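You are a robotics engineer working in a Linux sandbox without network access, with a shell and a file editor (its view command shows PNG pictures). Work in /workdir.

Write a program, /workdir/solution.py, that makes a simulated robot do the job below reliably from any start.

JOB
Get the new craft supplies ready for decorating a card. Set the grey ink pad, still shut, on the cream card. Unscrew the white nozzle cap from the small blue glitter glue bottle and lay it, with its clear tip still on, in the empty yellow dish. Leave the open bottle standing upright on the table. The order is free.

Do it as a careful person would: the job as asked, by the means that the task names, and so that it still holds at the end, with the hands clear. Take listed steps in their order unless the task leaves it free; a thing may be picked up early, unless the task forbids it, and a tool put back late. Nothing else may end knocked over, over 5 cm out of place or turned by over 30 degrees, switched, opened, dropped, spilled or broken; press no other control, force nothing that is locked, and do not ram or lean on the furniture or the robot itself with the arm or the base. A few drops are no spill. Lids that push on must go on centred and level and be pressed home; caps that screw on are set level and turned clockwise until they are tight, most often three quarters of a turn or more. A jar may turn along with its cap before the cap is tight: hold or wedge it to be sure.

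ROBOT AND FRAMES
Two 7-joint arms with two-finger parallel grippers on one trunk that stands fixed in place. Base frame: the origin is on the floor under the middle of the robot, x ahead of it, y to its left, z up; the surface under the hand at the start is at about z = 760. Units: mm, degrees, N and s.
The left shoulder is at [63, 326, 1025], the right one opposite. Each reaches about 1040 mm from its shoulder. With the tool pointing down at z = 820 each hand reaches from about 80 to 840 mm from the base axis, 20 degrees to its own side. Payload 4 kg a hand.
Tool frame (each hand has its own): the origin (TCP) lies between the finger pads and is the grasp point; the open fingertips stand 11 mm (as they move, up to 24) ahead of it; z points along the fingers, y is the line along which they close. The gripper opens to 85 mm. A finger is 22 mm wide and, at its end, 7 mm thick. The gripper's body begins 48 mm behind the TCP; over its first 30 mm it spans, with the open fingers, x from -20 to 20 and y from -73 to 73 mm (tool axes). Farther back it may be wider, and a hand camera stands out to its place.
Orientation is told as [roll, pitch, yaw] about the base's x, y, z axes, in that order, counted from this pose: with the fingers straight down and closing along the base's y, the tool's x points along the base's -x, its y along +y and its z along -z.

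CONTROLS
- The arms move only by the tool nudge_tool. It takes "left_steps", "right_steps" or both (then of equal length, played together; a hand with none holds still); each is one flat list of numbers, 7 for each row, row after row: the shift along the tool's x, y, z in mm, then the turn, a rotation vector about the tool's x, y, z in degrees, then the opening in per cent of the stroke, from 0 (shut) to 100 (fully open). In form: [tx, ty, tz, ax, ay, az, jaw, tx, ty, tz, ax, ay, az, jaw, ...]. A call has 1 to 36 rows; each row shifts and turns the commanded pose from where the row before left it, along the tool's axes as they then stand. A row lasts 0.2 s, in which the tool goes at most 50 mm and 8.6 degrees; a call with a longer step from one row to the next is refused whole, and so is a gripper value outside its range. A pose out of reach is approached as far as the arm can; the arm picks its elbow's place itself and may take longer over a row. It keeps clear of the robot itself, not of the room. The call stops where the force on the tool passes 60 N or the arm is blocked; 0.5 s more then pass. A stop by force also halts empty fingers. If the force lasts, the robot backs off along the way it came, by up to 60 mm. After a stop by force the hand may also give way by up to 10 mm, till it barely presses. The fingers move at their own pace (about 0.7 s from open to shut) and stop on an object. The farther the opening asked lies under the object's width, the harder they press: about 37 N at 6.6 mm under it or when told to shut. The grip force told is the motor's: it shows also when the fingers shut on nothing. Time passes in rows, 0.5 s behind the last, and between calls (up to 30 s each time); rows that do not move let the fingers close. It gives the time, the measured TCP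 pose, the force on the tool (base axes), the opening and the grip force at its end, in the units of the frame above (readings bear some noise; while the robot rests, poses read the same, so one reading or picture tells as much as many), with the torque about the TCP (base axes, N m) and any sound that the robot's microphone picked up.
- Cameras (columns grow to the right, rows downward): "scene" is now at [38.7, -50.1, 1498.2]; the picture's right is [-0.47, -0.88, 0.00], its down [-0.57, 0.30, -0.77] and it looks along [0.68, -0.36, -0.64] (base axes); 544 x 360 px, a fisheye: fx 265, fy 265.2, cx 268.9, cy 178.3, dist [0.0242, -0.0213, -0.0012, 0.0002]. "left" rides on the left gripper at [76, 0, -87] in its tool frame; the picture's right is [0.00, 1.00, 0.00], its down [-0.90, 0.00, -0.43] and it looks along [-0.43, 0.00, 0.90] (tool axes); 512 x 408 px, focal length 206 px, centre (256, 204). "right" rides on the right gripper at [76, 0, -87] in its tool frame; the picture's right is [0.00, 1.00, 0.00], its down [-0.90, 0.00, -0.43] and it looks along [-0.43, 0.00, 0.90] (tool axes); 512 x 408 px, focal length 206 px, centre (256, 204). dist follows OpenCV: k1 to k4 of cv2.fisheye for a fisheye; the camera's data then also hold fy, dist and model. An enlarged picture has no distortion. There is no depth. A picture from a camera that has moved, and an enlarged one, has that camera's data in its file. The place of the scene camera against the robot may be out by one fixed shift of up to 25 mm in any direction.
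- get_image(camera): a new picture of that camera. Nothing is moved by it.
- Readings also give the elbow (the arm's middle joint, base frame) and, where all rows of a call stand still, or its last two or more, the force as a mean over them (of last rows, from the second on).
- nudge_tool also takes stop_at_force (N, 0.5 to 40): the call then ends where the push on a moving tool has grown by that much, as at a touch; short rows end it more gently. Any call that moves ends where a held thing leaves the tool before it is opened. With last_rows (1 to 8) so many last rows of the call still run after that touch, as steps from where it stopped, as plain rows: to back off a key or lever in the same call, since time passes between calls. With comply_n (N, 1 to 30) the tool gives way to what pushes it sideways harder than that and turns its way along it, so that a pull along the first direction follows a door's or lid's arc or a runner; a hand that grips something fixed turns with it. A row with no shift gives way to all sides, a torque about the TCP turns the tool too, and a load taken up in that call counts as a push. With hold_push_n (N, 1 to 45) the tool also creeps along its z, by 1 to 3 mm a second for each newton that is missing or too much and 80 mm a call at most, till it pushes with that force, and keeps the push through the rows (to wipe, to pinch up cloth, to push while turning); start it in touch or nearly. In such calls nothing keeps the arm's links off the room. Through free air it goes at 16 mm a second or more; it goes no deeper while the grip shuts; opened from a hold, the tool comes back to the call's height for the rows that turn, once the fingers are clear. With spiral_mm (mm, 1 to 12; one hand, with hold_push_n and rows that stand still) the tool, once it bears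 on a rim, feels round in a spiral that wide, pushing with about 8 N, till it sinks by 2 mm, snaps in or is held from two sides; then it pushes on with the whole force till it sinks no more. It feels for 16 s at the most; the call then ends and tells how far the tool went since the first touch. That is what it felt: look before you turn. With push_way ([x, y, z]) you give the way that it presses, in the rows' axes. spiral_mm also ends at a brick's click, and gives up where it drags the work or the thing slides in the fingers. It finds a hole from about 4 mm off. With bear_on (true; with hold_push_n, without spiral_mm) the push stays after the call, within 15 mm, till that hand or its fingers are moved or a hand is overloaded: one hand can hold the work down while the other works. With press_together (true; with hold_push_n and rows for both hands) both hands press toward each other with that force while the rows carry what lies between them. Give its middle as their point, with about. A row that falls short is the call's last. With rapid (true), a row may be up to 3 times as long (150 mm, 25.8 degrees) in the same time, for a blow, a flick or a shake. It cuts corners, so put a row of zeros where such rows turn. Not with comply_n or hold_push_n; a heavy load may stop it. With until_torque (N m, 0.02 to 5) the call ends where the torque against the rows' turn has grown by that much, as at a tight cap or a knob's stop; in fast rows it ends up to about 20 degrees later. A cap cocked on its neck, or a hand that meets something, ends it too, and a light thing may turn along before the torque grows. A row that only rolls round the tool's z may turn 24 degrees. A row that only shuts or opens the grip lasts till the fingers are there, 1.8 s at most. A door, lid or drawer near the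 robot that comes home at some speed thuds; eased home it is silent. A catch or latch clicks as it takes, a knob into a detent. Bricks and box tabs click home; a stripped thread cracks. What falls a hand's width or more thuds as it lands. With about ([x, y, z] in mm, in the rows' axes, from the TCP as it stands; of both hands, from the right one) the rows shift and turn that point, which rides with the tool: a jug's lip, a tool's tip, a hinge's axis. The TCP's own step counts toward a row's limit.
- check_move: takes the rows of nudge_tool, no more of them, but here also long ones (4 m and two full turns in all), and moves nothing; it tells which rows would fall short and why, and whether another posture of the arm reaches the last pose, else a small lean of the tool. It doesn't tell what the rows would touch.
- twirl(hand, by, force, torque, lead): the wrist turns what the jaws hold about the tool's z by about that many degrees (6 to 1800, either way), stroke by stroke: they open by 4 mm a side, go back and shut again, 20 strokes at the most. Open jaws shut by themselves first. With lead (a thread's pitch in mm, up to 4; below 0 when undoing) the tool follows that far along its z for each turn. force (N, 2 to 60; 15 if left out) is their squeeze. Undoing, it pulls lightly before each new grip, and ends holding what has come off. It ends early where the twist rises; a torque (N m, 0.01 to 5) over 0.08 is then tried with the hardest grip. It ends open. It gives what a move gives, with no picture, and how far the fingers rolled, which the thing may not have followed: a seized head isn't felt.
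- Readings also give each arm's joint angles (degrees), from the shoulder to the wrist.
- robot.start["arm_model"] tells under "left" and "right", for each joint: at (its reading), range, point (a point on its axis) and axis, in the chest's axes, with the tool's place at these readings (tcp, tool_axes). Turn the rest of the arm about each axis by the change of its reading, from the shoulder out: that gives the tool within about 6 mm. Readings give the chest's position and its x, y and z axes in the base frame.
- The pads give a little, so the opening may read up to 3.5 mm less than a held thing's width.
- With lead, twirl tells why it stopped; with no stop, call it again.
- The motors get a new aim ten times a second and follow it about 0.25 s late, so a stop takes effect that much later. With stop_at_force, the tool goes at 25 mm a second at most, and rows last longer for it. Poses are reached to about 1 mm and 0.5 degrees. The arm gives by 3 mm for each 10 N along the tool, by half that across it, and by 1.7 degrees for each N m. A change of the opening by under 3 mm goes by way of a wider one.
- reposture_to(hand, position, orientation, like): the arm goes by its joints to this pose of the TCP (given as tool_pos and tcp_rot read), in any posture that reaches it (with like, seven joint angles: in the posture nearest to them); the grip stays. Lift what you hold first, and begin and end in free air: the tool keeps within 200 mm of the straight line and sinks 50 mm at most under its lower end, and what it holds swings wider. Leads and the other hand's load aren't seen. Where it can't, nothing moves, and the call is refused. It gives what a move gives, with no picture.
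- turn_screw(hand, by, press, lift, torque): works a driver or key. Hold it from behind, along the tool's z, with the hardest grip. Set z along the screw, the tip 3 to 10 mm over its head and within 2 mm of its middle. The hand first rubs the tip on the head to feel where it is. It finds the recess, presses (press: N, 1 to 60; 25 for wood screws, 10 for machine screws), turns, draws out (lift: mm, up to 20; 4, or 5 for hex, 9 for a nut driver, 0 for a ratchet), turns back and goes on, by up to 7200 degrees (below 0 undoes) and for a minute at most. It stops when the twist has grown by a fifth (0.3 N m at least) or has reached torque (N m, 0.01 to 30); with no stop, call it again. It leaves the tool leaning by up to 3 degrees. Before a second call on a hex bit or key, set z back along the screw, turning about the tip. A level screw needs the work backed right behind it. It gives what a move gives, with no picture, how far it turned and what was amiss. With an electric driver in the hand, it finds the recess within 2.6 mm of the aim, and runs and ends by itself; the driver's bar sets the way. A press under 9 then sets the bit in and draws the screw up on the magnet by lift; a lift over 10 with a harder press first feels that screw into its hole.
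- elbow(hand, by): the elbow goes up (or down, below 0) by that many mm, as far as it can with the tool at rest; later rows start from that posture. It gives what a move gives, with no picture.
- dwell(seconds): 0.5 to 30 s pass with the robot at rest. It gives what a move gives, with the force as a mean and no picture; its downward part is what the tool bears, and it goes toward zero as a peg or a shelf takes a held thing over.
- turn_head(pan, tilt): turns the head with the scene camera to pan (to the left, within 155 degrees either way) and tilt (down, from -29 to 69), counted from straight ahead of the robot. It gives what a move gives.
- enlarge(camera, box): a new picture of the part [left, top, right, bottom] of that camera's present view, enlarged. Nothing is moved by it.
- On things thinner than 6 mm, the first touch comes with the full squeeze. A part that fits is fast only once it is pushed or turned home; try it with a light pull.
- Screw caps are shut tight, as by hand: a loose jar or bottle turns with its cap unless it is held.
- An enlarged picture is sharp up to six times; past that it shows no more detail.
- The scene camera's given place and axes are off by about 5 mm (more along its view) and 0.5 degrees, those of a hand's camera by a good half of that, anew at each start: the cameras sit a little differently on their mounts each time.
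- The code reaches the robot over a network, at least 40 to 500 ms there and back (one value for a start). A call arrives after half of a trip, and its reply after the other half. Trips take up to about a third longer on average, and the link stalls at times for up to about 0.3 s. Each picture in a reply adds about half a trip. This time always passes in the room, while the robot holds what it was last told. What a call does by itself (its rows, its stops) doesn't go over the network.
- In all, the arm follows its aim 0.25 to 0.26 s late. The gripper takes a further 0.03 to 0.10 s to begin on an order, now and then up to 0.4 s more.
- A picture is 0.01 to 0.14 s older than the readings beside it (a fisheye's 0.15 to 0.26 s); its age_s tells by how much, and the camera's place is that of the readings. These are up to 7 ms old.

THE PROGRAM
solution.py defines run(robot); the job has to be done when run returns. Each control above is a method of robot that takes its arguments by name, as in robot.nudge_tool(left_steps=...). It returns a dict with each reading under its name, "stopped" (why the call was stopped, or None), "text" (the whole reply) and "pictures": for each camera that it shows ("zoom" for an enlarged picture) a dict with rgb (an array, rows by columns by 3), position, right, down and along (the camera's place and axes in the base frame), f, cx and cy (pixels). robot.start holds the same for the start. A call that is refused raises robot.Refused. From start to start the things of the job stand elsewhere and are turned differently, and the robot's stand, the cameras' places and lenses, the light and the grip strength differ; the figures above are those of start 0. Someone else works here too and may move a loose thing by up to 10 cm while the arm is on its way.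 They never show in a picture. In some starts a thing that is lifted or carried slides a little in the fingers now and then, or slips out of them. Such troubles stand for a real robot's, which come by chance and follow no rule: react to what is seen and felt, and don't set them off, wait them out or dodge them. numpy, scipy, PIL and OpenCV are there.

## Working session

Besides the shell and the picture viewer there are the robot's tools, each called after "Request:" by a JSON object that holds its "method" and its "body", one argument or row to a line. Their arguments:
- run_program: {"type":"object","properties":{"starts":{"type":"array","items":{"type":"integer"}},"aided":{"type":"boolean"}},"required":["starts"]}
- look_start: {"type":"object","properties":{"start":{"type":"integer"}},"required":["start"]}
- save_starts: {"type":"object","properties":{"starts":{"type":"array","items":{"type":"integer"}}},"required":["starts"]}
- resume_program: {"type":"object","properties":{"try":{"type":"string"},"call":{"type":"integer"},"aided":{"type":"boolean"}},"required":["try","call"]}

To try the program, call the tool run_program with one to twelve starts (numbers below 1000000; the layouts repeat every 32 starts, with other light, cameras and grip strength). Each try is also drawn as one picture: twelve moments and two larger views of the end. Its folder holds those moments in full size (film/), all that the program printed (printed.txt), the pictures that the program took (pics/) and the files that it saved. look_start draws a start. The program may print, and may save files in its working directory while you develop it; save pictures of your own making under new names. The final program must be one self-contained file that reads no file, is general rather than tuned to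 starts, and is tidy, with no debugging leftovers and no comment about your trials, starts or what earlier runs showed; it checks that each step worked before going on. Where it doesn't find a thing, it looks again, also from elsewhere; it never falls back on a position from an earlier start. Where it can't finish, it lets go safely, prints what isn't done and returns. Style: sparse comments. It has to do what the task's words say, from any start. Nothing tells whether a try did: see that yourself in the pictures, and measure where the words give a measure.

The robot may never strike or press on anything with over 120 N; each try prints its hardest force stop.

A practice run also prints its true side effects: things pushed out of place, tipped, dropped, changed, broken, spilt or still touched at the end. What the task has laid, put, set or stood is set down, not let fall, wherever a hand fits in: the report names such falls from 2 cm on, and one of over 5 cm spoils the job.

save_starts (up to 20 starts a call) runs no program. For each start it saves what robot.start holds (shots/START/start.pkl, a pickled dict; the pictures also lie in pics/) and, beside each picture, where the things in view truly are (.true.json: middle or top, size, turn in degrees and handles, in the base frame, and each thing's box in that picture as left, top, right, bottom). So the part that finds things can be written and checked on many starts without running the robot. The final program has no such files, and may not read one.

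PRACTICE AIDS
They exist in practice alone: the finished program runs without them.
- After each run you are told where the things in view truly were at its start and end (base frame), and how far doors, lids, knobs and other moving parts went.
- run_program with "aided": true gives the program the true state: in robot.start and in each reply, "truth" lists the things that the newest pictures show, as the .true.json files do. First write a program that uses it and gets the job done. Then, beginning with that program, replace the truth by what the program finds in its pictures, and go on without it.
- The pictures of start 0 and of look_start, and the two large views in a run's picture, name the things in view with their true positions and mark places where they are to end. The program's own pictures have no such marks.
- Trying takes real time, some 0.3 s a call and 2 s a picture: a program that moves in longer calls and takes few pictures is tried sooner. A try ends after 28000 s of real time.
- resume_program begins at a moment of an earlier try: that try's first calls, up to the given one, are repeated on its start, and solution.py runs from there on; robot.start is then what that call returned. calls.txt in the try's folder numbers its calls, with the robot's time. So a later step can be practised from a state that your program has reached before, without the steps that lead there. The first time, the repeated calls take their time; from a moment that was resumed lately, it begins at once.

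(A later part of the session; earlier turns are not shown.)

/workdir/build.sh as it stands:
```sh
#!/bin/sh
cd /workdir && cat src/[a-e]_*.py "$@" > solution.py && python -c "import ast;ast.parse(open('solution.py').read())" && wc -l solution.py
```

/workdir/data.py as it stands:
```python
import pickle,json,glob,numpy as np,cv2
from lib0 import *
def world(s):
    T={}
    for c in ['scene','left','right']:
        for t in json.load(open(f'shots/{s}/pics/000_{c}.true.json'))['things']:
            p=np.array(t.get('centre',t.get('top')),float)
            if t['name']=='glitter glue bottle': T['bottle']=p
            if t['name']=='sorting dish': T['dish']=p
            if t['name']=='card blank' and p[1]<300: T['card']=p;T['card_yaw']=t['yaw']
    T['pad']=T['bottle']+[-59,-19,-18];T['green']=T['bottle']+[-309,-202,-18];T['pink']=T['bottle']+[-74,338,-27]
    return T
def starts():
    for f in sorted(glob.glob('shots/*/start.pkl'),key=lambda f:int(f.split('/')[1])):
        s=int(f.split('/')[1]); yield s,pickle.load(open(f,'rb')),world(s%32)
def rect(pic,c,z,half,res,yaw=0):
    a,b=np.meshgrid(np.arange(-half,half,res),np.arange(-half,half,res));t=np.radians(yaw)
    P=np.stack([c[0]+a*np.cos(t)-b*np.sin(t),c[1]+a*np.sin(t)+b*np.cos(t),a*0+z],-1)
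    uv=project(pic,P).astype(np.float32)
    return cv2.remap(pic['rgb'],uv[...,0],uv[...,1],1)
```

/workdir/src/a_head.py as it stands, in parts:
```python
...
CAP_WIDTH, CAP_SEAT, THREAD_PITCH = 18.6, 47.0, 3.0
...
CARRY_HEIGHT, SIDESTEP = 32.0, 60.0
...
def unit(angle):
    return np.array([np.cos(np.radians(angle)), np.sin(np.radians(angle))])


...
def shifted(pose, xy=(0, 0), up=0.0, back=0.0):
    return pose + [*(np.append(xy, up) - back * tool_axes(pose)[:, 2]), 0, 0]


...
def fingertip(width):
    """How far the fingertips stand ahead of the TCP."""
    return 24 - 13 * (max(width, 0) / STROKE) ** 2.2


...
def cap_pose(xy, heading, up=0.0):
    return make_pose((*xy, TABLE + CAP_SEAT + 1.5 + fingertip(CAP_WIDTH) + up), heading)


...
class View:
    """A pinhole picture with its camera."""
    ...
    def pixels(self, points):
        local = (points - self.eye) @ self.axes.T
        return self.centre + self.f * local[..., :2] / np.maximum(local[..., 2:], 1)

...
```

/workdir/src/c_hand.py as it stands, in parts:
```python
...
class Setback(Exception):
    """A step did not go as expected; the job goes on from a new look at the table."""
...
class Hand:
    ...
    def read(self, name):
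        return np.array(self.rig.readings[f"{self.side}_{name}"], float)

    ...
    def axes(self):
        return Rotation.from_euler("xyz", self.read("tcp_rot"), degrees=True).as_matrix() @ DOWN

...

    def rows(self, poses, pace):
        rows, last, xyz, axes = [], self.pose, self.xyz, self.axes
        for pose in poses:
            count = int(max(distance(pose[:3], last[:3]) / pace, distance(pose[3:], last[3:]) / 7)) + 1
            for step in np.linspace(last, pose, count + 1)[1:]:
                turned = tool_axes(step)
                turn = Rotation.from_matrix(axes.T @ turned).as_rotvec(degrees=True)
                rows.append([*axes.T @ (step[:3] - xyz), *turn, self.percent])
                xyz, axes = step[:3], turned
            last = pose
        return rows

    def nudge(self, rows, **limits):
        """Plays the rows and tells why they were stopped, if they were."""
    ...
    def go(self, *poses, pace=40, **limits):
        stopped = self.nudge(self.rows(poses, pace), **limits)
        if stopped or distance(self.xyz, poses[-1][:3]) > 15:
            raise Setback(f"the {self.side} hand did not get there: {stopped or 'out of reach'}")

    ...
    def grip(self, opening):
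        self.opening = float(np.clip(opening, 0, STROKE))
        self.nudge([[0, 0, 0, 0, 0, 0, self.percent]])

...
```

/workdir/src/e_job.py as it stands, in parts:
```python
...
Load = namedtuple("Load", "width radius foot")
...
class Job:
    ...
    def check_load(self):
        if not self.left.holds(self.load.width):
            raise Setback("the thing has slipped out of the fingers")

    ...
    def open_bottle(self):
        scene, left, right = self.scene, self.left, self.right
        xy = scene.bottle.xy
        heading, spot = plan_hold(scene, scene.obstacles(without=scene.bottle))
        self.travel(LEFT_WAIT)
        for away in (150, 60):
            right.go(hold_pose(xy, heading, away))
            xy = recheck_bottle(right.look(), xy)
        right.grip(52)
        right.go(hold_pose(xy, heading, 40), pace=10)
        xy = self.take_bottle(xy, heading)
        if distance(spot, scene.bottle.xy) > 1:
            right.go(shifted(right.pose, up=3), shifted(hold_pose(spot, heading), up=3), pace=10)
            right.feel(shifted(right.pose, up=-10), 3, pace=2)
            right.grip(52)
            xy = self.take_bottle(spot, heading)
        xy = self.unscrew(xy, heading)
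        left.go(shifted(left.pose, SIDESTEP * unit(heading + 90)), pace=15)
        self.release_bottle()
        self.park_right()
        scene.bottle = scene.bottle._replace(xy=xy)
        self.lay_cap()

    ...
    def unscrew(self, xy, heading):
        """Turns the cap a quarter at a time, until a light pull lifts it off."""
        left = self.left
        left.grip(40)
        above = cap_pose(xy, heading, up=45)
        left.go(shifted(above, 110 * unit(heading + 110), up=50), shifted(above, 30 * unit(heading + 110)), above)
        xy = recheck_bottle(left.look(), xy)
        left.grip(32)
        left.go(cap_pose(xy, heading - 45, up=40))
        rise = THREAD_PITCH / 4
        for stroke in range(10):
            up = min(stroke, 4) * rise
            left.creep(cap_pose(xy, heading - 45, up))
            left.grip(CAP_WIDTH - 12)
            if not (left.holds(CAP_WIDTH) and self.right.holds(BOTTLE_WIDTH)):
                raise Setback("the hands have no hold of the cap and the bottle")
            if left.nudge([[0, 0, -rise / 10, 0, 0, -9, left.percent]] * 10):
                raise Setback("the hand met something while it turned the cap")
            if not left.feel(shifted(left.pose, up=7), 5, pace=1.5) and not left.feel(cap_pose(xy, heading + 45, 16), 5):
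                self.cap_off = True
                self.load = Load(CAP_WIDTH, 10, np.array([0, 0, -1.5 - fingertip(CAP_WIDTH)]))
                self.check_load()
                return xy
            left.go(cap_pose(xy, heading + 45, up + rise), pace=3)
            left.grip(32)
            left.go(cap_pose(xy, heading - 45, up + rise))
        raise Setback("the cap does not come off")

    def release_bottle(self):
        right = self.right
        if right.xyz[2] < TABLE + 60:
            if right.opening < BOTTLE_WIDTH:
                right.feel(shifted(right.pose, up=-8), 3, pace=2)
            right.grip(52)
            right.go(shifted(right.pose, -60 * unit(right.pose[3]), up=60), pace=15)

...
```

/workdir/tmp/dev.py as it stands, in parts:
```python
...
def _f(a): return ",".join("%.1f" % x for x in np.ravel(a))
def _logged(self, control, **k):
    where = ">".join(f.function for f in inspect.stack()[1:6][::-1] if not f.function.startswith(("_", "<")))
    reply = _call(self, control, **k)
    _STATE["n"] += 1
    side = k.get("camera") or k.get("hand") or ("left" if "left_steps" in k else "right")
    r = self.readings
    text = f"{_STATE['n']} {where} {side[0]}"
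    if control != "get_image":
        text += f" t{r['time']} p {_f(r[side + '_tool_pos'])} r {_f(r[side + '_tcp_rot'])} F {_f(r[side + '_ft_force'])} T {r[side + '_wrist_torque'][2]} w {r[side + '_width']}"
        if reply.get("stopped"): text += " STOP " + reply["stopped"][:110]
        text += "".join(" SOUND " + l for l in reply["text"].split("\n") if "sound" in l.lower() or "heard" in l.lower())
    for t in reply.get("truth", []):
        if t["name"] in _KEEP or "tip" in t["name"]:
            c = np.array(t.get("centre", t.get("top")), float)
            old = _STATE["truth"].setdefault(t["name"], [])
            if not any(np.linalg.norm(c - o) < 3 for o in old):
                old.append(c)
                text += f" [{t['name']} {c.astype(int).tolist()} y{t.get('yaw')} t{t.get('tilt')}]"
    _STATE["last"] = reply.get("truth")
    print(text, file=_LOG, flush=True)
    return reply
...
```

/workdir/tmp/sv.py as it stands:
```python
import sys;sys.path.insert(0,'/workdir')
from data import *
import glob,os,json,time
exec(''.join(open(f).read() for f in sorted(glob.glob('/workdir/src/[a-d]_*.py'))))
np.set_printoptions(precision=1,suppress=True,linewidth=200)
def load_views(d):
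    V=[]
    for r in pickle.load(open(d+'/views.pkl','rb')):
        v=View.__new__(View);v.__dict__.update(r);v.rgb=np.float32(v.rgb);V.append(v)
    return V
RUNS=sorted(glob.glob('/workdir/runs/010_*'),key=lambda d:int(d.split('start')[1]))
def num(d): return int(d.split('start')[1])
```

```bash
cd /workdir && sed -n '15,36p' runs/011_start7/dev.txt | sed 's/>nudge//; s/>call//' | cut -c1-260; grep -n -B2 -A2 "SETBACK.*reach" runs/011_start7/dev.txt | cut -c1-220; grep SCENE runs/011_start7/dev.txt
```

```text
14 run>move_pad>grip l t35.0 p 608.3,250.6,1009.8 r 0.0,22.0,-179.8 F 0.4,0.1,-1.1 T -0.03 w 62.4
15 run>move_pad>travel>go l t37.7 p 613.1,-11.6,862.9 r -0.3,12.1,162.0 F -0.3,0.9,0.0 T 0.0 w 62.4
16 run>move_pad>look l
17 run>move_pad>go l t39.0 p 619.6,-12.9,829.7 r 0.0,11.6,162.1 F 0.2,0.4,-0.4 T -0.01 w 62.4
18 run>move_pad>creep>go l t41.6 p 629.4,-15.5,785.3 r 0.2,12.2,162.1 F -0.4,0.1,-0.1 T -0.02 w 62.4
19 run>move_pad>creep>go l t42.4 p 627.7,-16.6,786.5 r -0.1,12.1,161.7 F -0.4,-0.1,-0.3 T 0.0 w 62.4
20 run>move_pad>creep>go l t43.3 p 628.3,-16.3,784.8 r -0.1,12.1,161.7 F 0.7,-0.3,0.2 T 0.04 w 62.4
21 run>move_pad>look l
22 run>move_pad>creep>go l t44.2 p 628.2,-16.2,786.2 r 0.2,11.7,162.3 F 0.4,-0.2,0.0 T -0.05 w 62.4
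23 run>move_pad>take>grip l t45.4 p 628.2,-16.2,786.1 r 0.2,11.7,162.3 F 0.3,0.3,-0.7 T 0.03 w 41.8
24 move_pad>deliver>carry>go l t49.6 p 375.3,-83.5,816.7 r 0.0,11.8,162.1 F -1.2,-0.9,0.7 T 0.02 w 30.5 STOP stopped in row 18 (left hand): the held thing left the tool; the commanded pose is now the measured one [ink pad [428, -46, 774] y-85.0 t180] [ink pad 
SETBACK the left hand did not get there: stopped in row 18 (left hand): the held thing left the tool; the commanded pose is now the measured one
25 run>stand_back>grip l t50.4 p 377.2,-82.3,816.5 r -0.2,12.0,162.2 F -0.5,0.4,-0.5 T 0.01 w 30.5
26 run>stand_back>feel l t51.8 p 374.2,-81.2,831.4 r -0.1,12.0,162.3 F 0.8,-0.5,-0.6 T 0.02 w 30.5
27 run>stand_back l t53.0 p 356.2,-73.9,919.3 r 0.3,12.2,162.4 F -0.7,0.5,-0.4 T -0.04 w 30.5
28 run>stand_back>grip l t54.4 p 356.2,-74.2,919.4 r 0.3,12.2,162.3 F 0.0,-0.8,0.7 T -0.01 w 85.4
29 survey>look_from>travel>go l t57.5 p 449.4,267.9,1010.2 r -0.1,-0.3,-179.8 F 0.0,0.0,0.0 T -0.01 w 85.4
30 survey>look_from>look l
31 survey>look_from>travel>go l t61.4 p 430.5,-69.3,1009.8 r 0.1,0.3,179.7 F 0.0,0.3,-0.8 T -0.01 w 85.4
32 survey>look_from>look l
33 survey>look_from>travel>go l t64.6 p 609.1,-67.9,1009.7 r -0.1,21.8,-179.8 F -0.1,0.4,0.2 T -0.02 w 85.4
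34 survey>look_from>look l
110-107 run>open_bottle>unscrew>feel>nudge l t177.4 p 692.7,20.7,844.6 r 0.0,-0.1,-124.9 F 1.5,1.5,-0.4 T -0.01 w 18.2
111-108 run>open_bottle>go>nudge l t178.8 p 679.3,52.9,849.0 r 2.1,-1.8,-126.1 F 7.6,-28.2,-1.9 T 0.01 w 18.2 [glitter glue bottle [680, 51, 806] y-33.0 t2] [tip cap [679, 53, 849] y-53.0 t2] [nozzle cap [679, 52, 841] y
112:SETBACK the left hand did not get there: out of reach
113-109 stand_back>put_aside>set_down>feel>nudge l t180.1 p 679.5,52.1,847.8 r 0.4,-1.8,-126.4 F 0.6,-0.6,-0.4 T 0.0 w 18.2 STOP stopped in row 3 (left hand): the force on the tool changed by as much as was asked; the co
114-110 stand_back>put_aside>set_down>grip>nudge l t181.1 p 679.6,52.1,847.8 r 0.4,-1.8,-126.4 F 0.4,-0.3,-0.3 T 0.01 w 35.2
SCENE pad=('631.8,-17.3', 252, 2.48, -0.007) card=('362.0,-112.0', 54, 1.75, 0.018) dish=('315.0,-55.0', 0, 2.32, 0.072) bottle=('690.9,0.5', 0, 1.57, 0.0) cap=None capped=True views=5
SCENE pad=None card=('362.0,-112.0', 54, 3.87, 0.019) dish=('316.0,-56.0', 0, 5.56, 0.064) bottle=('690.7,0.7', 0, 3.77, 0.0) cap=None capped=True views=13
SCENE pad=None card=('362.0,-112.0', 54, 3.88, 0.019) dish=('316.0,-56.0', 0, 5.46, 0.058) bottle=('681.5,52.5', 0, 3.61, 0.0) cap=None capped=True views=13
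```

```bash
cd /workdir && cat >> tmp/sv.py <<'E'
def load_log(d):
    V=[]
    with open(d+'/views.pkl','rb') as f:
        while True:
            try: r=pickle.load(f)
            except EOFError: return V
            v=View.__new__(View);v.__dict__.update(r);v.rgb=np.float32(v.rgb);V.append(v)
def crop(v,P,half,size=256):
    u=v.pixels(np.array(P,float));h=half*v.f/((np.array(P)-v.eye)@v.axes[2])
    g=np.linspace(-h,h,size);x,y=np.meshgrid(g+u[0],g+u[1])
    return np.uint8(np.clip(cv2.remap(v.rgb,np.float32(x),np.float32(y),cv2.INTER_CUBIC),0,255))[...,::-1]
def sheet(ims,cols,out='/workdir/tmp/a.png'):
    ims=list(ims)
    while len(ims)%cols: ims.append(np.zeros_like(ims[0]))
    cv2.imwrite(out,np.vstack([np.hstack(ims[i:i+cols]) for i in range(0,len(ims),cols)]))
E
python - <<'E'
exec(open('/workdir/tmp/sv.py').read())
V=load_log('runs/011_start7')
print([(v.n,v.where) for v in V if 'survey' not in v.where and 'look_from' not in v.where])
ims=[crop(v,[630,-17,772],40) for v in V if 'move_pad' in v.where]
ims+=[crop(v,[428,-46,772],40) for v in V[7:20] if (lambda u:0<u[0]<512 and 0<u[1]<300)(v.pixels(np.array([428,-46,772.])))]
sheet(ims[:12],6)
E
grep -o "\[ink pad[^]]*\][^]]*\]" runs/011_start7/dev.txt; grep -o "ink pad lid [^]]*][^]]*]" runs/011_start7/dev.txt; cat runs/011_start7/calls.txt | sed -n 24,30p
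```

```text
[(16, 'run>move_pad'), (21, 'run>move_pad'), (57, 'run>open_bottle'), (59, 'run>open_bottle'), (63, 'open_bottle>take_bottle'), (70, 'open_bottle>take_bottle'), (75, 'open_bottle>unscrew')]
[ink pad [630, -17, 769] y-108.0 t0]
[ink pad lid [380, -201, 778] y-90.0 t1]
[ink pad [380, -200, 769] y-90.0 t1]
[ink pad lid [630, -17, 777] y-108.0 t0]
[ink pad [428, -46, 774] y-85.0 t180]
[ink pad lid [428, -46, 766] y-85.0 t180]
ink pad lid [380, -201, 778] y-90.0 t1]
ink pad lid [630, -17, 777] y-108.0 t0]
ink pad lid [428, -46, 766] y-85.0 t180]
24 49.6 s nudge_tool
25 50.4 s nudge_tool
26 51.8 s nudge_tool
27 53.0 s nudge_tool
28 54.4 s nudge_tool
29 57.5 s nudge_tool
30 57.6 s get_image
```

View /workdir/tmp/a.png

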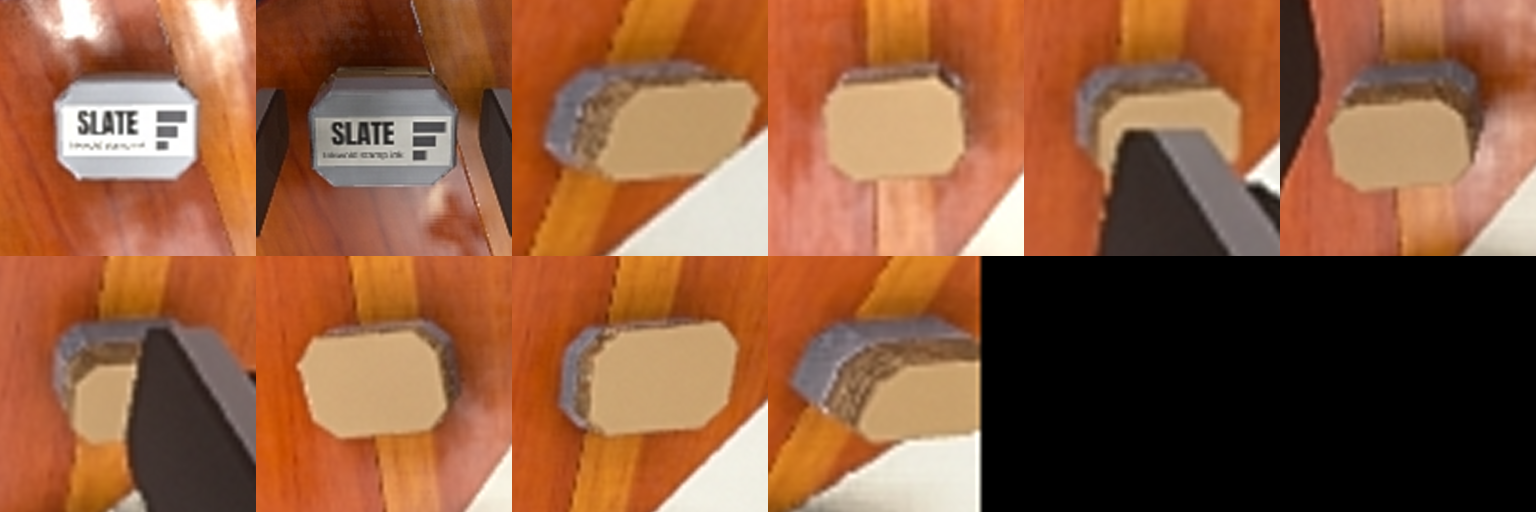

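```bash
cd /workdir && python - <<'E'
s=open('src/e_job.py').read()
a=s.index("            if left.nudge([[0, 0, -rise");b=s.index('        raise Setback("the cap does not come off")')
s=s[:a]+'''            if left.nudge([left.row(up=rise / 10, turn=9)] * 10):
                raise Setback("the hand met something while it turned the cap")
            if self.pull_cap():
                self.cap_off = True
                self.load = Load(CAP_WIDTH, 10, np.array([0, 0, -1.5 - fingertip(CAP_WIDTH)]))
                self.check_load()
                return xy
            left.grip(32)
            left.go(cap_pose(xy, heading - 45, up + rise))
'''+s[b:]
s=s.replace('''    def release_bottle(self):''','''    def pull_cap(self):
        """Lifts the cap in short steps, and gives way again if the thread still holds it."""
        left, step = self.left, 3.0
        still = [left.row()] * 4
        left.nudge(still)
        rest = left.read("ft_force")[2]
        for count in range(1, 7):
            left.nudge([left.row(up=step)] + still)
            if rest - left.read("ft_force")[2] > 3:
                left.nudge([left.row(up=-step)] * count)
                return False
        return True

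    def release_bottle(self):''')
s=s.replace("left.go(shifted(left.pose, SIDESTEP * unit(heading + 90)), pace=15)","left.go(shifted(left.pose, SIDESTEP * unit(heading + 90)), pace=5, stop_at_force=5)")
open('src/e_job.py','w').write(s)
s=open('src/c_hand.py').read()
s=s.replace('''    def rows(self, poses, pace):''','''    def row(self, up=0.0, turn=0.0):
        """A step back along the fingers and a turn about them, anticlockwise as seen from the wrist."""
        return [0, 0, -up, 0, 0, -turn, self.percent]

    def rows(self, poses, pace):''').replace("self.nudge([[0, 0, 0, 0, 0, 0, self.percent]])","self.nudge([self.row()])")
open('src/c_hand.py','w').write(s)
s=open('tmp/dev.py').read()
s=s.replace('''        if reply.get("stopped")''','''        if "unscrew" in where: text += f" | R {_f(r['right_tool_pos'])} F {_f(r['right_ft_force'])}"
        if reply.get("stopped")''').replace('''("_", "<")))''','''("_", "<", "nudge", "run", "go", "call")))''').replace("[:110]",'''[8:75].replace("the force on the tool changed by as much as was", "touch")''')
open('tmp/dev.py','w').write(s)
E
./build.sh tmp/dev.py
```

```text
1046 solution.py
```

Request:
{"method": "run_program", "body": {
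  "starts": [0,4,5,6,9,10],
  "aided": true
}}

```text
start 0: the program ran to its end; ended at 261 s after 148 calls; force stops 0; side effects: none; picture: runs/012_start0/film.png
truly, at the start (base frame, mm): ink pad middle [680.0, 33.0, 769.0], turned -108.0 degrees; card blank middle [659.0, -60.0, 760.0], turned -93.0 degrees; glitter glue bottle middle [739.0, 52.0, 787.0], turned -32.0 degrees; sorting dish top [476.0, -32.0, 764.0], turned 132.0 degrees; ink pad lid middle [430.0, -150.0, 777.0], turned -90.0 degrees; tassel pack lid middle [572.0, -187.0, 769.0], turned to -0.0 degrees (shut 0.0, open 168.0); tassel chain middle [555.0, -204.0, 764.0], turned to 0.0 degrees (shut 0.0, open 75.0); tassel chain middle [555.0, -176.0, 764.0], turned to 0.0 degrees (shut 0.0, open 75.0); tassel chain middle [558.0, -195.0, 764.0], turned to 0.0 degrees (shut 0.0, open 75.0); tassel chain middle [556.0, -213.0, 764.0], turned to 0.0 degrees (shut 0.0, open 75.0); tassel chain middle [553.0, -222.0, 764.0], turned to 0.0 degrees (shut 0.0, open 75.0); tassel chain middle [557.0, -156.0, 764.0], turned to 0.0 degrees (shut 0.0, open 75.0); tassel chain middle [573.0, -204.0, 764.0], turned to 0.0 degrees (shut 0.0, open 75.0); tassel chain middle [574.0, -177.0, 764.0], turned to 0.0 degrees (shut 0.0, open 75.0); tassel chain middle [576.0, -186.0, 764.0], turned to 0.0 degrees (shut 0.0, open 75.0); tassel chain middle [577.0, -195.0, 764.0], turned to 0.0 degrees (shut 0.0, open 75.0)
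truly, at the end (base frame, mm): ink pad middle [660.0, -59.0, 770.0], turned -108.0 degrees; card blank middle [659.0, -60.0, 760.0], turned -93.0 degrees; glitter glue bottle middle [697.0, 52.0, 787.0], turned -32.0 degrees; sorting dish top [476.0, -32.0, 764.0], turned 132.0 degrees; beaded stick pin middle [568.0, 257.0, 812.0], turned -90.0 degrees; beaded stick pin middle [567.0, 227.0, 812.0], turned -90.0 degrees; beaded stick pin middle [568.0, 197.0, 812.0], turned -90.0 degrees; flower charm middle [637.0, 252.0, 766.0], turned -61.0 degrees; charm dish middle [655.0, 262.0, 770.0], turned -90.0 degrees; leaf charm middle [644.0, 282.0, 765.0], turned -151.0 degrees; heart charm middle [665.0, 244.0, 765.0], turned 29.0 degrees; stick pin stand middle [552.0, 212.0, 780.0], turned -90.0 degrees; star charm middle [673.0, 272.0, 765.0], turned 119.0 degrees; rubber stamp middle [545.0, 325.0, 774.0], turned -84.0 degrees; charm stand middle [558.0, -370.0, 826.0], turned -90.0 degrees; stick pin blank middle [635.0, 196.0, 763.0], turned -90.0 degrees
truly, parts that move: tassel pack lid turns from 0 (shut) to 168 (open) degrees: -0 at the start, -0 to -0 on the way, -0 at the end; tassel chain turns from 0 (shut) to 75 (open) degrees: 0 at the start, 0 to 0 on the way, 0 at the end; tassel chain turns from 0 (shut) to 75 (open) degrees: 0 at the start, 0 to 0 on the way, 0 at the end; tassel chain turns from 0 (shut) to 75 (open) degrees: 0 at the start, 0 to 0 on the way, 0 at the end; tassel chain turns from 0 (shut) to 75 (open) degrees: 0 at the start, 0 to 0 on the way, 0 at the end; tassel chain turns from 0 (shut) to 75 (open) degrees: 0 at the start, 0 to 0 on the way, 0 at the end; tassel chain turns from 0 (shut) to 75 (open) degrees: 0 at the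 start, 0 to 0 on the way, 0 at the end; tassel chain turns from 0 (shut) to 75 (open) degrees: 0 at the start, 0 to 0 on the way, 0 at the end
Done.

start 4: the program ran to its end; ended at 233 s after 138 calls; force stops 0; side effects: none; picture: runs/012_start4/film.png
truly, at the start (base frame, mm): ink pad middle [680.0, -17.0, 769.0], turned -108.0 degrees; card blank middle [426.0, -17.0, 760.0], turned 35.0 degrees; glitter glue bottle middle [739.0, 2.0, 787.0], turned -32.0 degrees; sorting dish top [399.0, 190.0, 764.0], turned -94.0 degrees; beaded stick pin middle [568.0, 207.0, 812.0], turned -90.0 degrees; beaded stick pin middle [568.0, 177.0, 812.0], turned -90.0 degrees; beaded stick pin middle [568.0, 147.0, 812.0], turned -90.0 degrees; tassel chain middle [561.0, -197.0, 764.0], turned to 0.0 degrees (shut 0.0, open 75.0); rubber stamp middle [545.0, 275.0, 774.0], turned -84.0 degrees; tassel chain middle [557.0, -206.0, 764.0], turned to 0.0 degrees (shut 0.0, open 75.0); ink pad lid middle [430.0, -200.0, 777.0], turned -90.0 degrees; tassel chain middle [579.0, -198.0, 764.0], turned to 0.0 degrees (shut 0.0, open 75.0); tassel chain middle [576.0, -207.0, 764.0], turned to 0.0 degrees (shut 0.0, open 75.0); rubber stamp middle [549.0, 323.0, 774.0], turned -98.0 degrees; tassel chain middle [555.0, -226.0, 764.0], turned to 0.0 degrees (shut 0.0, open 75.0); tassel chain middle [577.0, -216.0, 764.0], turned to 0.0 degrees (shut 0.0, open 75.0)
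truly, at the end (base frame, mm): card blank middle [426.0, -17.0, 760.0], turned 35.0 degrees; glitter glue bottle middle [702.0, 44.0, 787.0], turned -32.0 degrees; sorting dish top [399.0, 190.0, 764.0], turned -94.0 degrees; beaded stick pin middle [568.0, 207.0, 812.0], turned -90.0 degrees; beaded stick pin middle [568.0, 177.0, 812.0], turned -90.0 degrees; rubber stamp middle [545.0, 275.0, 774.0], turned -84.0 degrees; leaf charm middle [644.0, 232.0, 765.0], turned -151.0 degrees; flower charm middle [637.0, 202.0, 766.0], turned -61.0 degrees; charm dish middle [655.0, 212.0, 770.0], turned -90.0 degrees; rubber stamp middle [549.0, 323.0, 774.0], turned -98.0 degrees; star charm middle [673.0, 222.0, 765.0], turned 119.0 degrees; heart charm middle [665.0, 194.0, 765.0], turned 29.0 degrees; stick pin stand middle [552.0, 162.0, 780.0], turned -90.0 degrees; charm stand middle [558.0, -420.0, 826.0], turned -90.0 degrees; card blank middle [665.0, 340.0, 760.0], turned -94.0 degrees; stick pin blank middle [635.0, 146.0, 763.0], turned -90.0 degrees
truly, parts that move: tassel chain turns from 0 (shut) to 75 (open) degrees: 0 at the start, 0 to 0 on the way, 0 at the end; tassel chain turns from 0 (shut) to 75 (open) degrees: 0 at the start, 0 to 0 on the way, 0 at the end; tassel chain turns from 0 (shut) to 75 (open) degrees: 0 at the start, 0 to 0 on the way, 0 at the end; tassel chain turns from 0 (shut) to 75 (open) degrees: 0 at the start, 0 to 0 on the way, 0 at the end; tassel chain turns from 0 (shut) to 75 (open) degrees: 0 at the start, 0 to 0 on the way, 0 at the end; tassel chain turns from 0 (shut) to 75 (open) degrees: 0 at the start, 0 to 0 on the way, 0 at the end; tassel chain turns from 0 (shut) to 75 (open) degrees: 0 at the start, 0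 to 0 on the way, 0 at the end; tassel chain turns from 0 (shut) to 75 (open) degrees: 0 at the start, 0 to 0 on the way, 0 at the end
Done.

start 5: the program ran to its end; ended at 284 s after 167 calls; force stops 0; side effects: none; picture: runs/012_start5/film.png
truly, at the start (base frame, mm): ink pad middle [680.0, 33.0, 769.0], turned -108.0 degrees; card blank middle [572.0, -62.0, 760.0], turned -82.0 degrees; glitter glue bottle middle [739.0, 52.0, 787.0], turned -32.0 degrees; sorting dish top [391.0, -46.0, 764.0], turned 114.0 degrees; beaded stick pin middle [568.0, 227.0, 812.0], turned -90.0 degrees; beaded stick pin middle [568.0, 197.0, 812.0], turned -90.0 degrees; beaded stick pin middle [568.0, 257.0, 812.0], turned -90.0 degrees; ink pad lid middle [430.0, -150.0, 777.0], turned -90.0 degrees; tassel chain middle [555.0, -204.0, 764.0], turned to 0.0 degrees (shut 0.0, open 75.0); tassel chain middle [556.0, -213.0, 764.0], turned to 0.0 degrees (shut 0.0, open 75.0); tassel pack lid middle [572.0, -187.0, 769.0], turned to -0.0 degrees (shut 0.0, open 168.0); tassel chain middle [557.0, -185.0, 764.0], turned to 0.0 degrees (shut 0.0, open 75.0); tassel chain middle [555.0, -176.0, 764.0], turned to 0.0 degrees (shut 0.0, open 75.0); tassel chain middle [571.0, -223.0, 764.0], turned to 0.0 degrees (shut 0.0, open 75.0); tassel chain middle [573.0, -205.0, 764.0], turned to 0.0 degrees (shut 0.0, open 75.0); tassel chain middle [575.0, -214.0, 764.0], turned to 0.0 degrees (shut 0.0, open 75.0)
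truly, at the end (base frame, mm): card blank middle [572.0, -62.0, 760.0], turned -82.0 degrees; glitter glue bottle middle [702.0, 52.0, 787.0], turned -31.0 degrees; sorting dish top [391.0, -46.0, 764.0], turned 114.0 degrees; beaded stick pin middle [568.0, 257.0, 812.0], turned -90.0 degrees; beaded stick pin middle [568.0, 227.0, 812.0], turned -90.0 degrees; beaded stick pin middle [568.0, 197.0, 812.0], turned -90.0 degrees; rubber stamp middle [545.0, 325.0, 774.0], turned -84.0 degrees; rubber stamp middle [549.0, 373.0, 774.0], turned -98.0 degrees; stick pin stand middle [552.0, 212.0, 780.0], turned -90.0 degrees; rubber stamp middle [545.0, 421.0, 774.0], turned -87.0 degrees; leaf charm middle [644.0, 282.0, 765.0], turned -151.0 degrees; flower charm middle [637.0, 252.0, 766.0], turned -61.0 degrees; pin clutch middle [593.0, 196.0, 763.0], turned -90.0 degrees; charm dish middle [655.0, 262.0, 770.0], turned -90.0 degrees; pin clutch middle [589.0, 179.0, 763.0], turned -87.0 degrees; heart charm middle [665.0, 244.0, 765.0], turned 29.0 degrees
truly, parts that move: tassel chain turns from 0 (shut) to 75 (open) degrees: 0 at the start, 0 to 0 on the way, 0 at the end; tassel chain turns from 0 (shut) to 75 (open) degrees: 0 at the start, 0 to 0 on the way, 0 at the end; tassel pack lid turns from 0 (shut) to 168 (open) degrees: -0 at the start, -0 to -0 on the way, -0 at the end; tassel chain turns from 0 (shut) to 75 (open) degrees: 0 at the start, 0 to 0 on the way, 0 at the end; tassel chain turns from 0 (shut) to 75 (open) degrees: 0 at the start, 0 to 0 on the way, 0 at the end; tassel chain turns from 0 (shut) to 75 (open) degrees: 0 at the start, 0 to 0 on the way, 0 at the end; tassel chain turns from 0 (shut) to 75 (open) degrees: 0 at the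 start, 0 to 0 on the way, 0 at the end; tassel chain turns from 0 (shut) to 75 (open) degrees: 0 at the start, 0 to 0 on the way, 0 at the end
Not done: the grey ink pad is not on the cream card.

start 6: the program ran to its end; ended at 311 s after 160 calls; force stops 0; side effects: none; picture: runs/012_start6/film.png
truly, at the start (base frame, mm): ink pad middle [680.0, -17.0, 769.0], turned -108.0 degrees; card blank middle [550.0, -102.0, 760.0], turned -110.0 degrees; glitter glue bottle middle [739.0, 2.0, 787.0], turned -32.0 degrees; sorting dish top [412.0, -2.0, 764.0], turned -174.0 degrees; ink pad lid middle [430.0, -200.0, 777.0], turned -90.0 degrees; ink pad middle [430.0, -200.0, 769.0], turned -90.0 degrees; tassel chain middle [558.0, -245.0, 764.0], turned to 0.0 degrees (shut 0.0, open 75.0); tassel pack lid middle [572.0, -237.0, 769.0], turned to -0.0 degrees (shut 0.0, open 168.0); tassel chain middle [571.0, -273.0, 764.0], turned to 0.0 degrees (shut 0.0, open 75.0); tassel chain middle [576.0, -236.0, 764.0], turned to 0.0 degrees (shut 0.0, open 75.0); tassel chain middle [575.0, -264.0, 764.0], turned to 0.0 degrees (shut 0.0, open 75.0); tassel chain middle [576.0, -207.0, 764.0], turned to 0.0 degrees (shut 0.0, open 75.0); bag clasp middle [549.0, -315.0, 761.0], turned -78.0 degrees; tassel pack middle [590.0, -236.0, 762.0], turned -93.0 degrees; beaded stick pin middle [568.0, 147.0, 812.0], turned -90.0 degrees; beaded stick pin middle [568.0, 177.0, 812.0], turned -90.0 degrees
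truly, at the end (base frame, mm): ink pad middle [553.0, -104.0, 770.0], turned -108.0 degrees; card blank middle [550.0, -102.0, 760.0], turned -110.0 degrees; glitter glue bottle middle [701.0, 38.0, 787.0], turned -34.0 degrees; sorting dish top [412.0, -2.0, 764.0], turned -174.0 degrees; beaded stick pin middle [568.0, 207.0, 812.0], turned -90.0 degrees; beaded stick pin middle [568.0, 177.0, 812.0], turned -90.0 degrees; rubber stamp middle [545.0, 275.0, 774.0], turned -84.0 degrees; leaf charm middle [644.0, 232.0, 765.0], turned -151.0 degrees; flower charm middle [637.0, 202.0, 766.0], turned -61.0 degrees; charm dish middle [655.0, 212.0, 770.0], turned -90.0 degrees; rubber stamp middle [549.0, 323.0, 774.0], turned -98.0 degrees; star charm middle [673.0, 222.0, 765.0], turned 119.0 degrees; heart charm middle [665.0, 194.0, 765.0], turned 29.0 degrees; charm stand middle [558.0, -420.0, 826.0], turned -90.0 degrees; stick pin stand middle [552.0, 162.0, 780.0], turned -90.0 degrees; bag clasp middle [614.0, -322.0, 761.0], turned -115.0 degrees
truly, parts that move: tassel chain turns from 0 (shut) to 75 (open) degrees: 0 at the start, 0 to 0 on the way, 0 at the end; tassel pack lid turns from 0 (shut) to 168 (open) degrees: -0 at the start, -0 to -0 on the way, -0 at the end; tassel chain turns from 0 (shut) to 75 (open) degrees: 0 at the start, 0 to 0 on the way, 0 at the end; tassel chain turns from 0 (shut) to 75 (open) degrees: 0 at the start, 0 to 0 on the way, 0 at the end; tassel chain turns from 0 (shut) to 75 (open) degrees: 0 at the start, 0 to 0 on the way, 0 at the end; tassel chain turns from 0 (shut) to 75 (open) degrees: 0 at the start, 0 to 0 on the way, 0 at the end; clasp gate turns from 0 (shut) to 32 (open) degrees: -0 at the start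, -0 to -0 on the way, -0 at the end; clasp swivel turns from 0 (shut) to 360 (open) degrees: 0 at the start, 0 to 0 on the way, 0 at the end
Setback: the place to set it down is not where it was.
Done.

start 9: the program ran to its end; ended at 268 s after 137 calls; force stops 0; side effects: none; picture: runs/012_start9/film.png
truly, at the start (base frame, mm): ink pad middle [680.0, 33.0, 769.0], turned -108.0 degrees; card blank middle [523.0, 31.0, 760.0], turned 82.0 degrees; glitter glue bottle middle [739.0, 52.0, 787.0], turned -32.0 degrees; sorting dish top [350.0, 70.0, 764.0], turned -16.0 degrees; beaded stick pin middle [568.0, 227.0, 812.0], turned -90.0 degrees; beaded stick pin middle [568.0, 197.0, 812.0], turned -90.0 degrees; beaded stick pin middle [568.0, 257.0, 812.0], turned -90.0 degrees; ink pad lid middle [430.0, -150.0, 777.0], turned -90.0 degrees; ink pad middle [430.0, -150.0, 769.0], turned -90.0 degrees; stick pin stand middle [552.0, 212.0, 780.0], turned -90.0 degrees; tassel pack lid middle [572.0, -187.0, 769.0], turned to -0.0 degrees (shut 0.0, open 168.0); sorting dish middle [350.0, 70.0, 770.0], turned -16.0 degrees; rubber stamp middle [545.0, 325.0, 774.0], turned -84.0 degrees; bag clasp middle [549.0, -265.0, 761.0], turned -78.0 degrees; tassel pack middle [590.0, -186.0, 762.0], turned -93.0 degrees; rubber stamp middle [549.0, 373.0, 774.0], turned -98.0 degrees
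truly, at the end (base frame, mm): ink pad middle [525.0, 29.0, 770.0], turned -108.0 degrees; card blank middle [523.0, 31.0, 760.0], turned 82.0 degrees; glitter glue bottle middle [704.0, 72.0, 787.0], turned -32.0 degrees; sorting dish top [350.0, 70.0, 764.0], turned -16.0 degrees; beaded stick pin middle [568.0, 257.0, 812.0], turned -90.0 degrees; beaded stick pin middle [568.0, 227.0, 812.0], turned -90.0 degrees; beaded stick pin middle [568.0, 197.0, 812.0], turned -90.0 degrees; flower charm middle [637.0, 252.0, 766.0], turned -61.0 degrees; charm dish middle [655.0, 262.0, 770.0], turned -90.0 degrees; leaf charm middle [644.0, 282.0, 765.0], turned -151.0 degrees; heart charm middle [665.0, 244.0, 765.0], turned 29.0 degrees; stick pin stand middle [552.0, 212.0, 780.0], turned -90.0 degrees; star charm middle [673.0, 272.0, 765.0], turned 119.0 degrees; rubber stamp middle [545.0, 325.0, 774.0], turned -84.0 degrees; charm stand middle [558.0, -370.0, 826.0], turned -90.0 degrees; stick pin blank middle [635.0, 196.0, 763.0], turned -90.0 degrees
truly, parts that move: tassel pack lid turns from 0 (shut) to 168 (open) degrees: -0 at the start, -0 to -0 on the way, -0 at the end; tassel chain turns from 0 (shut) to 75 (open) degrees: 0 at the start, 0 to 0 on the way, 0 at the end; clasp swivel turns from 0 (shut) to 360 (open) degrees: 0 at the start, 0 to 0 on the way, 0 at the end; tassel chain turns from 0 (shut) to 75 (open) degrees: 0 at the start, 0 to 0 on the way, 0 at the end; tassel chain turns from 0 (shut) to 75 (open) degrees: 0 at the start, 0 to 0 on the way, 0 at the end; clasp gate turns from 0 (shut) to 32 (open) degrees: -0 at the start, -0 to -0 on the way, -0 at the end; tassel chain turns from 0 (shut) to 75 (open) degrees: 0 at the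 start, 0 to 0 on the way, 0 at the end; tassel chain turns from 0 (shut) to 75 (open) degrees: 0 at the start, 0 to 0 on the way, 0 at the end
Done.

start 10: the program ran to its end; ended at 225 s after 129 calls; force stops 0; side effects: none; picture: runs/012_start10/film.png
truly, at the start (base frame, mm): ink pad middle [630.0, 33.0, 769.0], turned -108.0 degrees; card blank middle [508.0, 12.0, 760.0], turned -92.0 degrees; glitter glue bottle middle [689.0, 52.0, 787.0], turned -32.0 degrees; sorting dish top [299.0, 181.0, 764.0], turned 23.0 degrees; beaded stick pin middle [518.0, 257.0, 812.0], turned -90.0 degrees; beaded stick pin middle [518.0, 227.0, 812.0], turned -90.0 degrees; beaded stick pin middle [518.0, 197.0, 812.0], turned -90.0 degrees; tassel chain middle [529.0, -148.0, 764.0], turned to 0.0 degrees (shut 0.0, open 75.0); tassel chain middle [511.0, -147.0, 764.0], turned to 0.0 degrees (shut 0.0, open 75.0); tassel chain middle [526.0, -157.0, 764.0], turned to 0.0 degrees (shut 0.0, open 75.0); tassel pack lid middle [522.0, -187.0, 769.0], turned to -0.0 degrees (shut 0.0, open 168.0); tassel chain middle [507.0, -156.0, 764.0], turned to 0.0 degrees (shut 0.0, open 75.0); tassel chain middle [527.0, -166.0, 764.0], turned to 0.0 degrees (shut 0.0, open 75.0); tassel chain middle [509.0, -165.0, 764.0], turned to 0.0 degrees (shut 0.0, open 75.0); tassel chain middle [524.0, -177.0, 764.0], turned to 0.0 degrees (shut 0.0, open 75.0); tassel chain middle [505.0, -176.0, 764.0], turned to 0.0 degrees (shut 0.0, open 75.0)
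truly, at the end (base frame, mm): ink pad middle [509.0, 12.0, 770.0], turned -108.0 degrees; card blank middle [508.0, 12.0, 760.0], turned -92.0 degrees; glitter glue bottle middle [689.0, 53.0, 787.0], turned -32.0 degrees; sorting dish top [299.0, 181.0, 764.0], turned 23.0 degrees; beaded stick pin middle [518.0, 257.0, 812.0], turned -90.0 degrees; beaded stick pin middle [518.0, 227.0, 812.0], turned -90.0 degrees; beaded stick pin middle [518.0, 197.0, 812.0], turned -90.0 degrees; charm dish middle [605.0, 262.0, 770.0], turned -90.0 degrees; heart charm middle [615.0, 244.0, 765.0], turned 29.0 degrees; flower charm middle [587.0, 252.0, 766.0], turned -61.0 degrees; star charm middle [623.0, 272.0, 765.0], turned 119.0 degrees; leaf charm middle [594.0, 282.0, 765.0], turned -151.0 degrees; stick pin blank middle [585.0, 196.0, 763.0], turned -90.0 degrees; stick pin blank middle [581.0, 182.0, 763.0], turned -87.0 degrees; stick pin blank middle [581.0, 165.0, 763.0], turned -81.0 degrees; stick pin stand middle [502.0, 212.0, 780.0], turned -90.0 degrees
truly, parts that move: tassel chain turns from 0 (shut) to 75 (open) degrees: 0 at the start, 0 to 0 on the way, 0 at the end; tassel chain turns from 0 (shut) to 75 (open) degrees: 0 at the start, 0 to 0 on the way, 0 at the end; tassel chain turns from 0 (shut) to 75 (open) degrees: 0 at the start, 0 to 0 on the way, 0 at the end; tassel pack lid turns from 0 (shut) to 168 (open) degrees: -0 at the start, -0 to -0 on the way, -0 at the end; tassel chain turns from 0 (shut) to 75 (open) degrees: 0 at the start, 0 to 0 on the way, 0 at the end; tassel chain turns from 0 (shut) to 75 (open) degrees: 0 at the start, 0 to 0 on the way, 0 at the end; tassel chain turns from 0 (shut) to 75 (open) degrees: 0 at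 the start, 0 to 0 on the way, 0 at the end; tassel chain turns from 0 (shut) to 75 (open) degrees: 0 at the start, 0 to 0 on the way, 0 at the end
Done.
```

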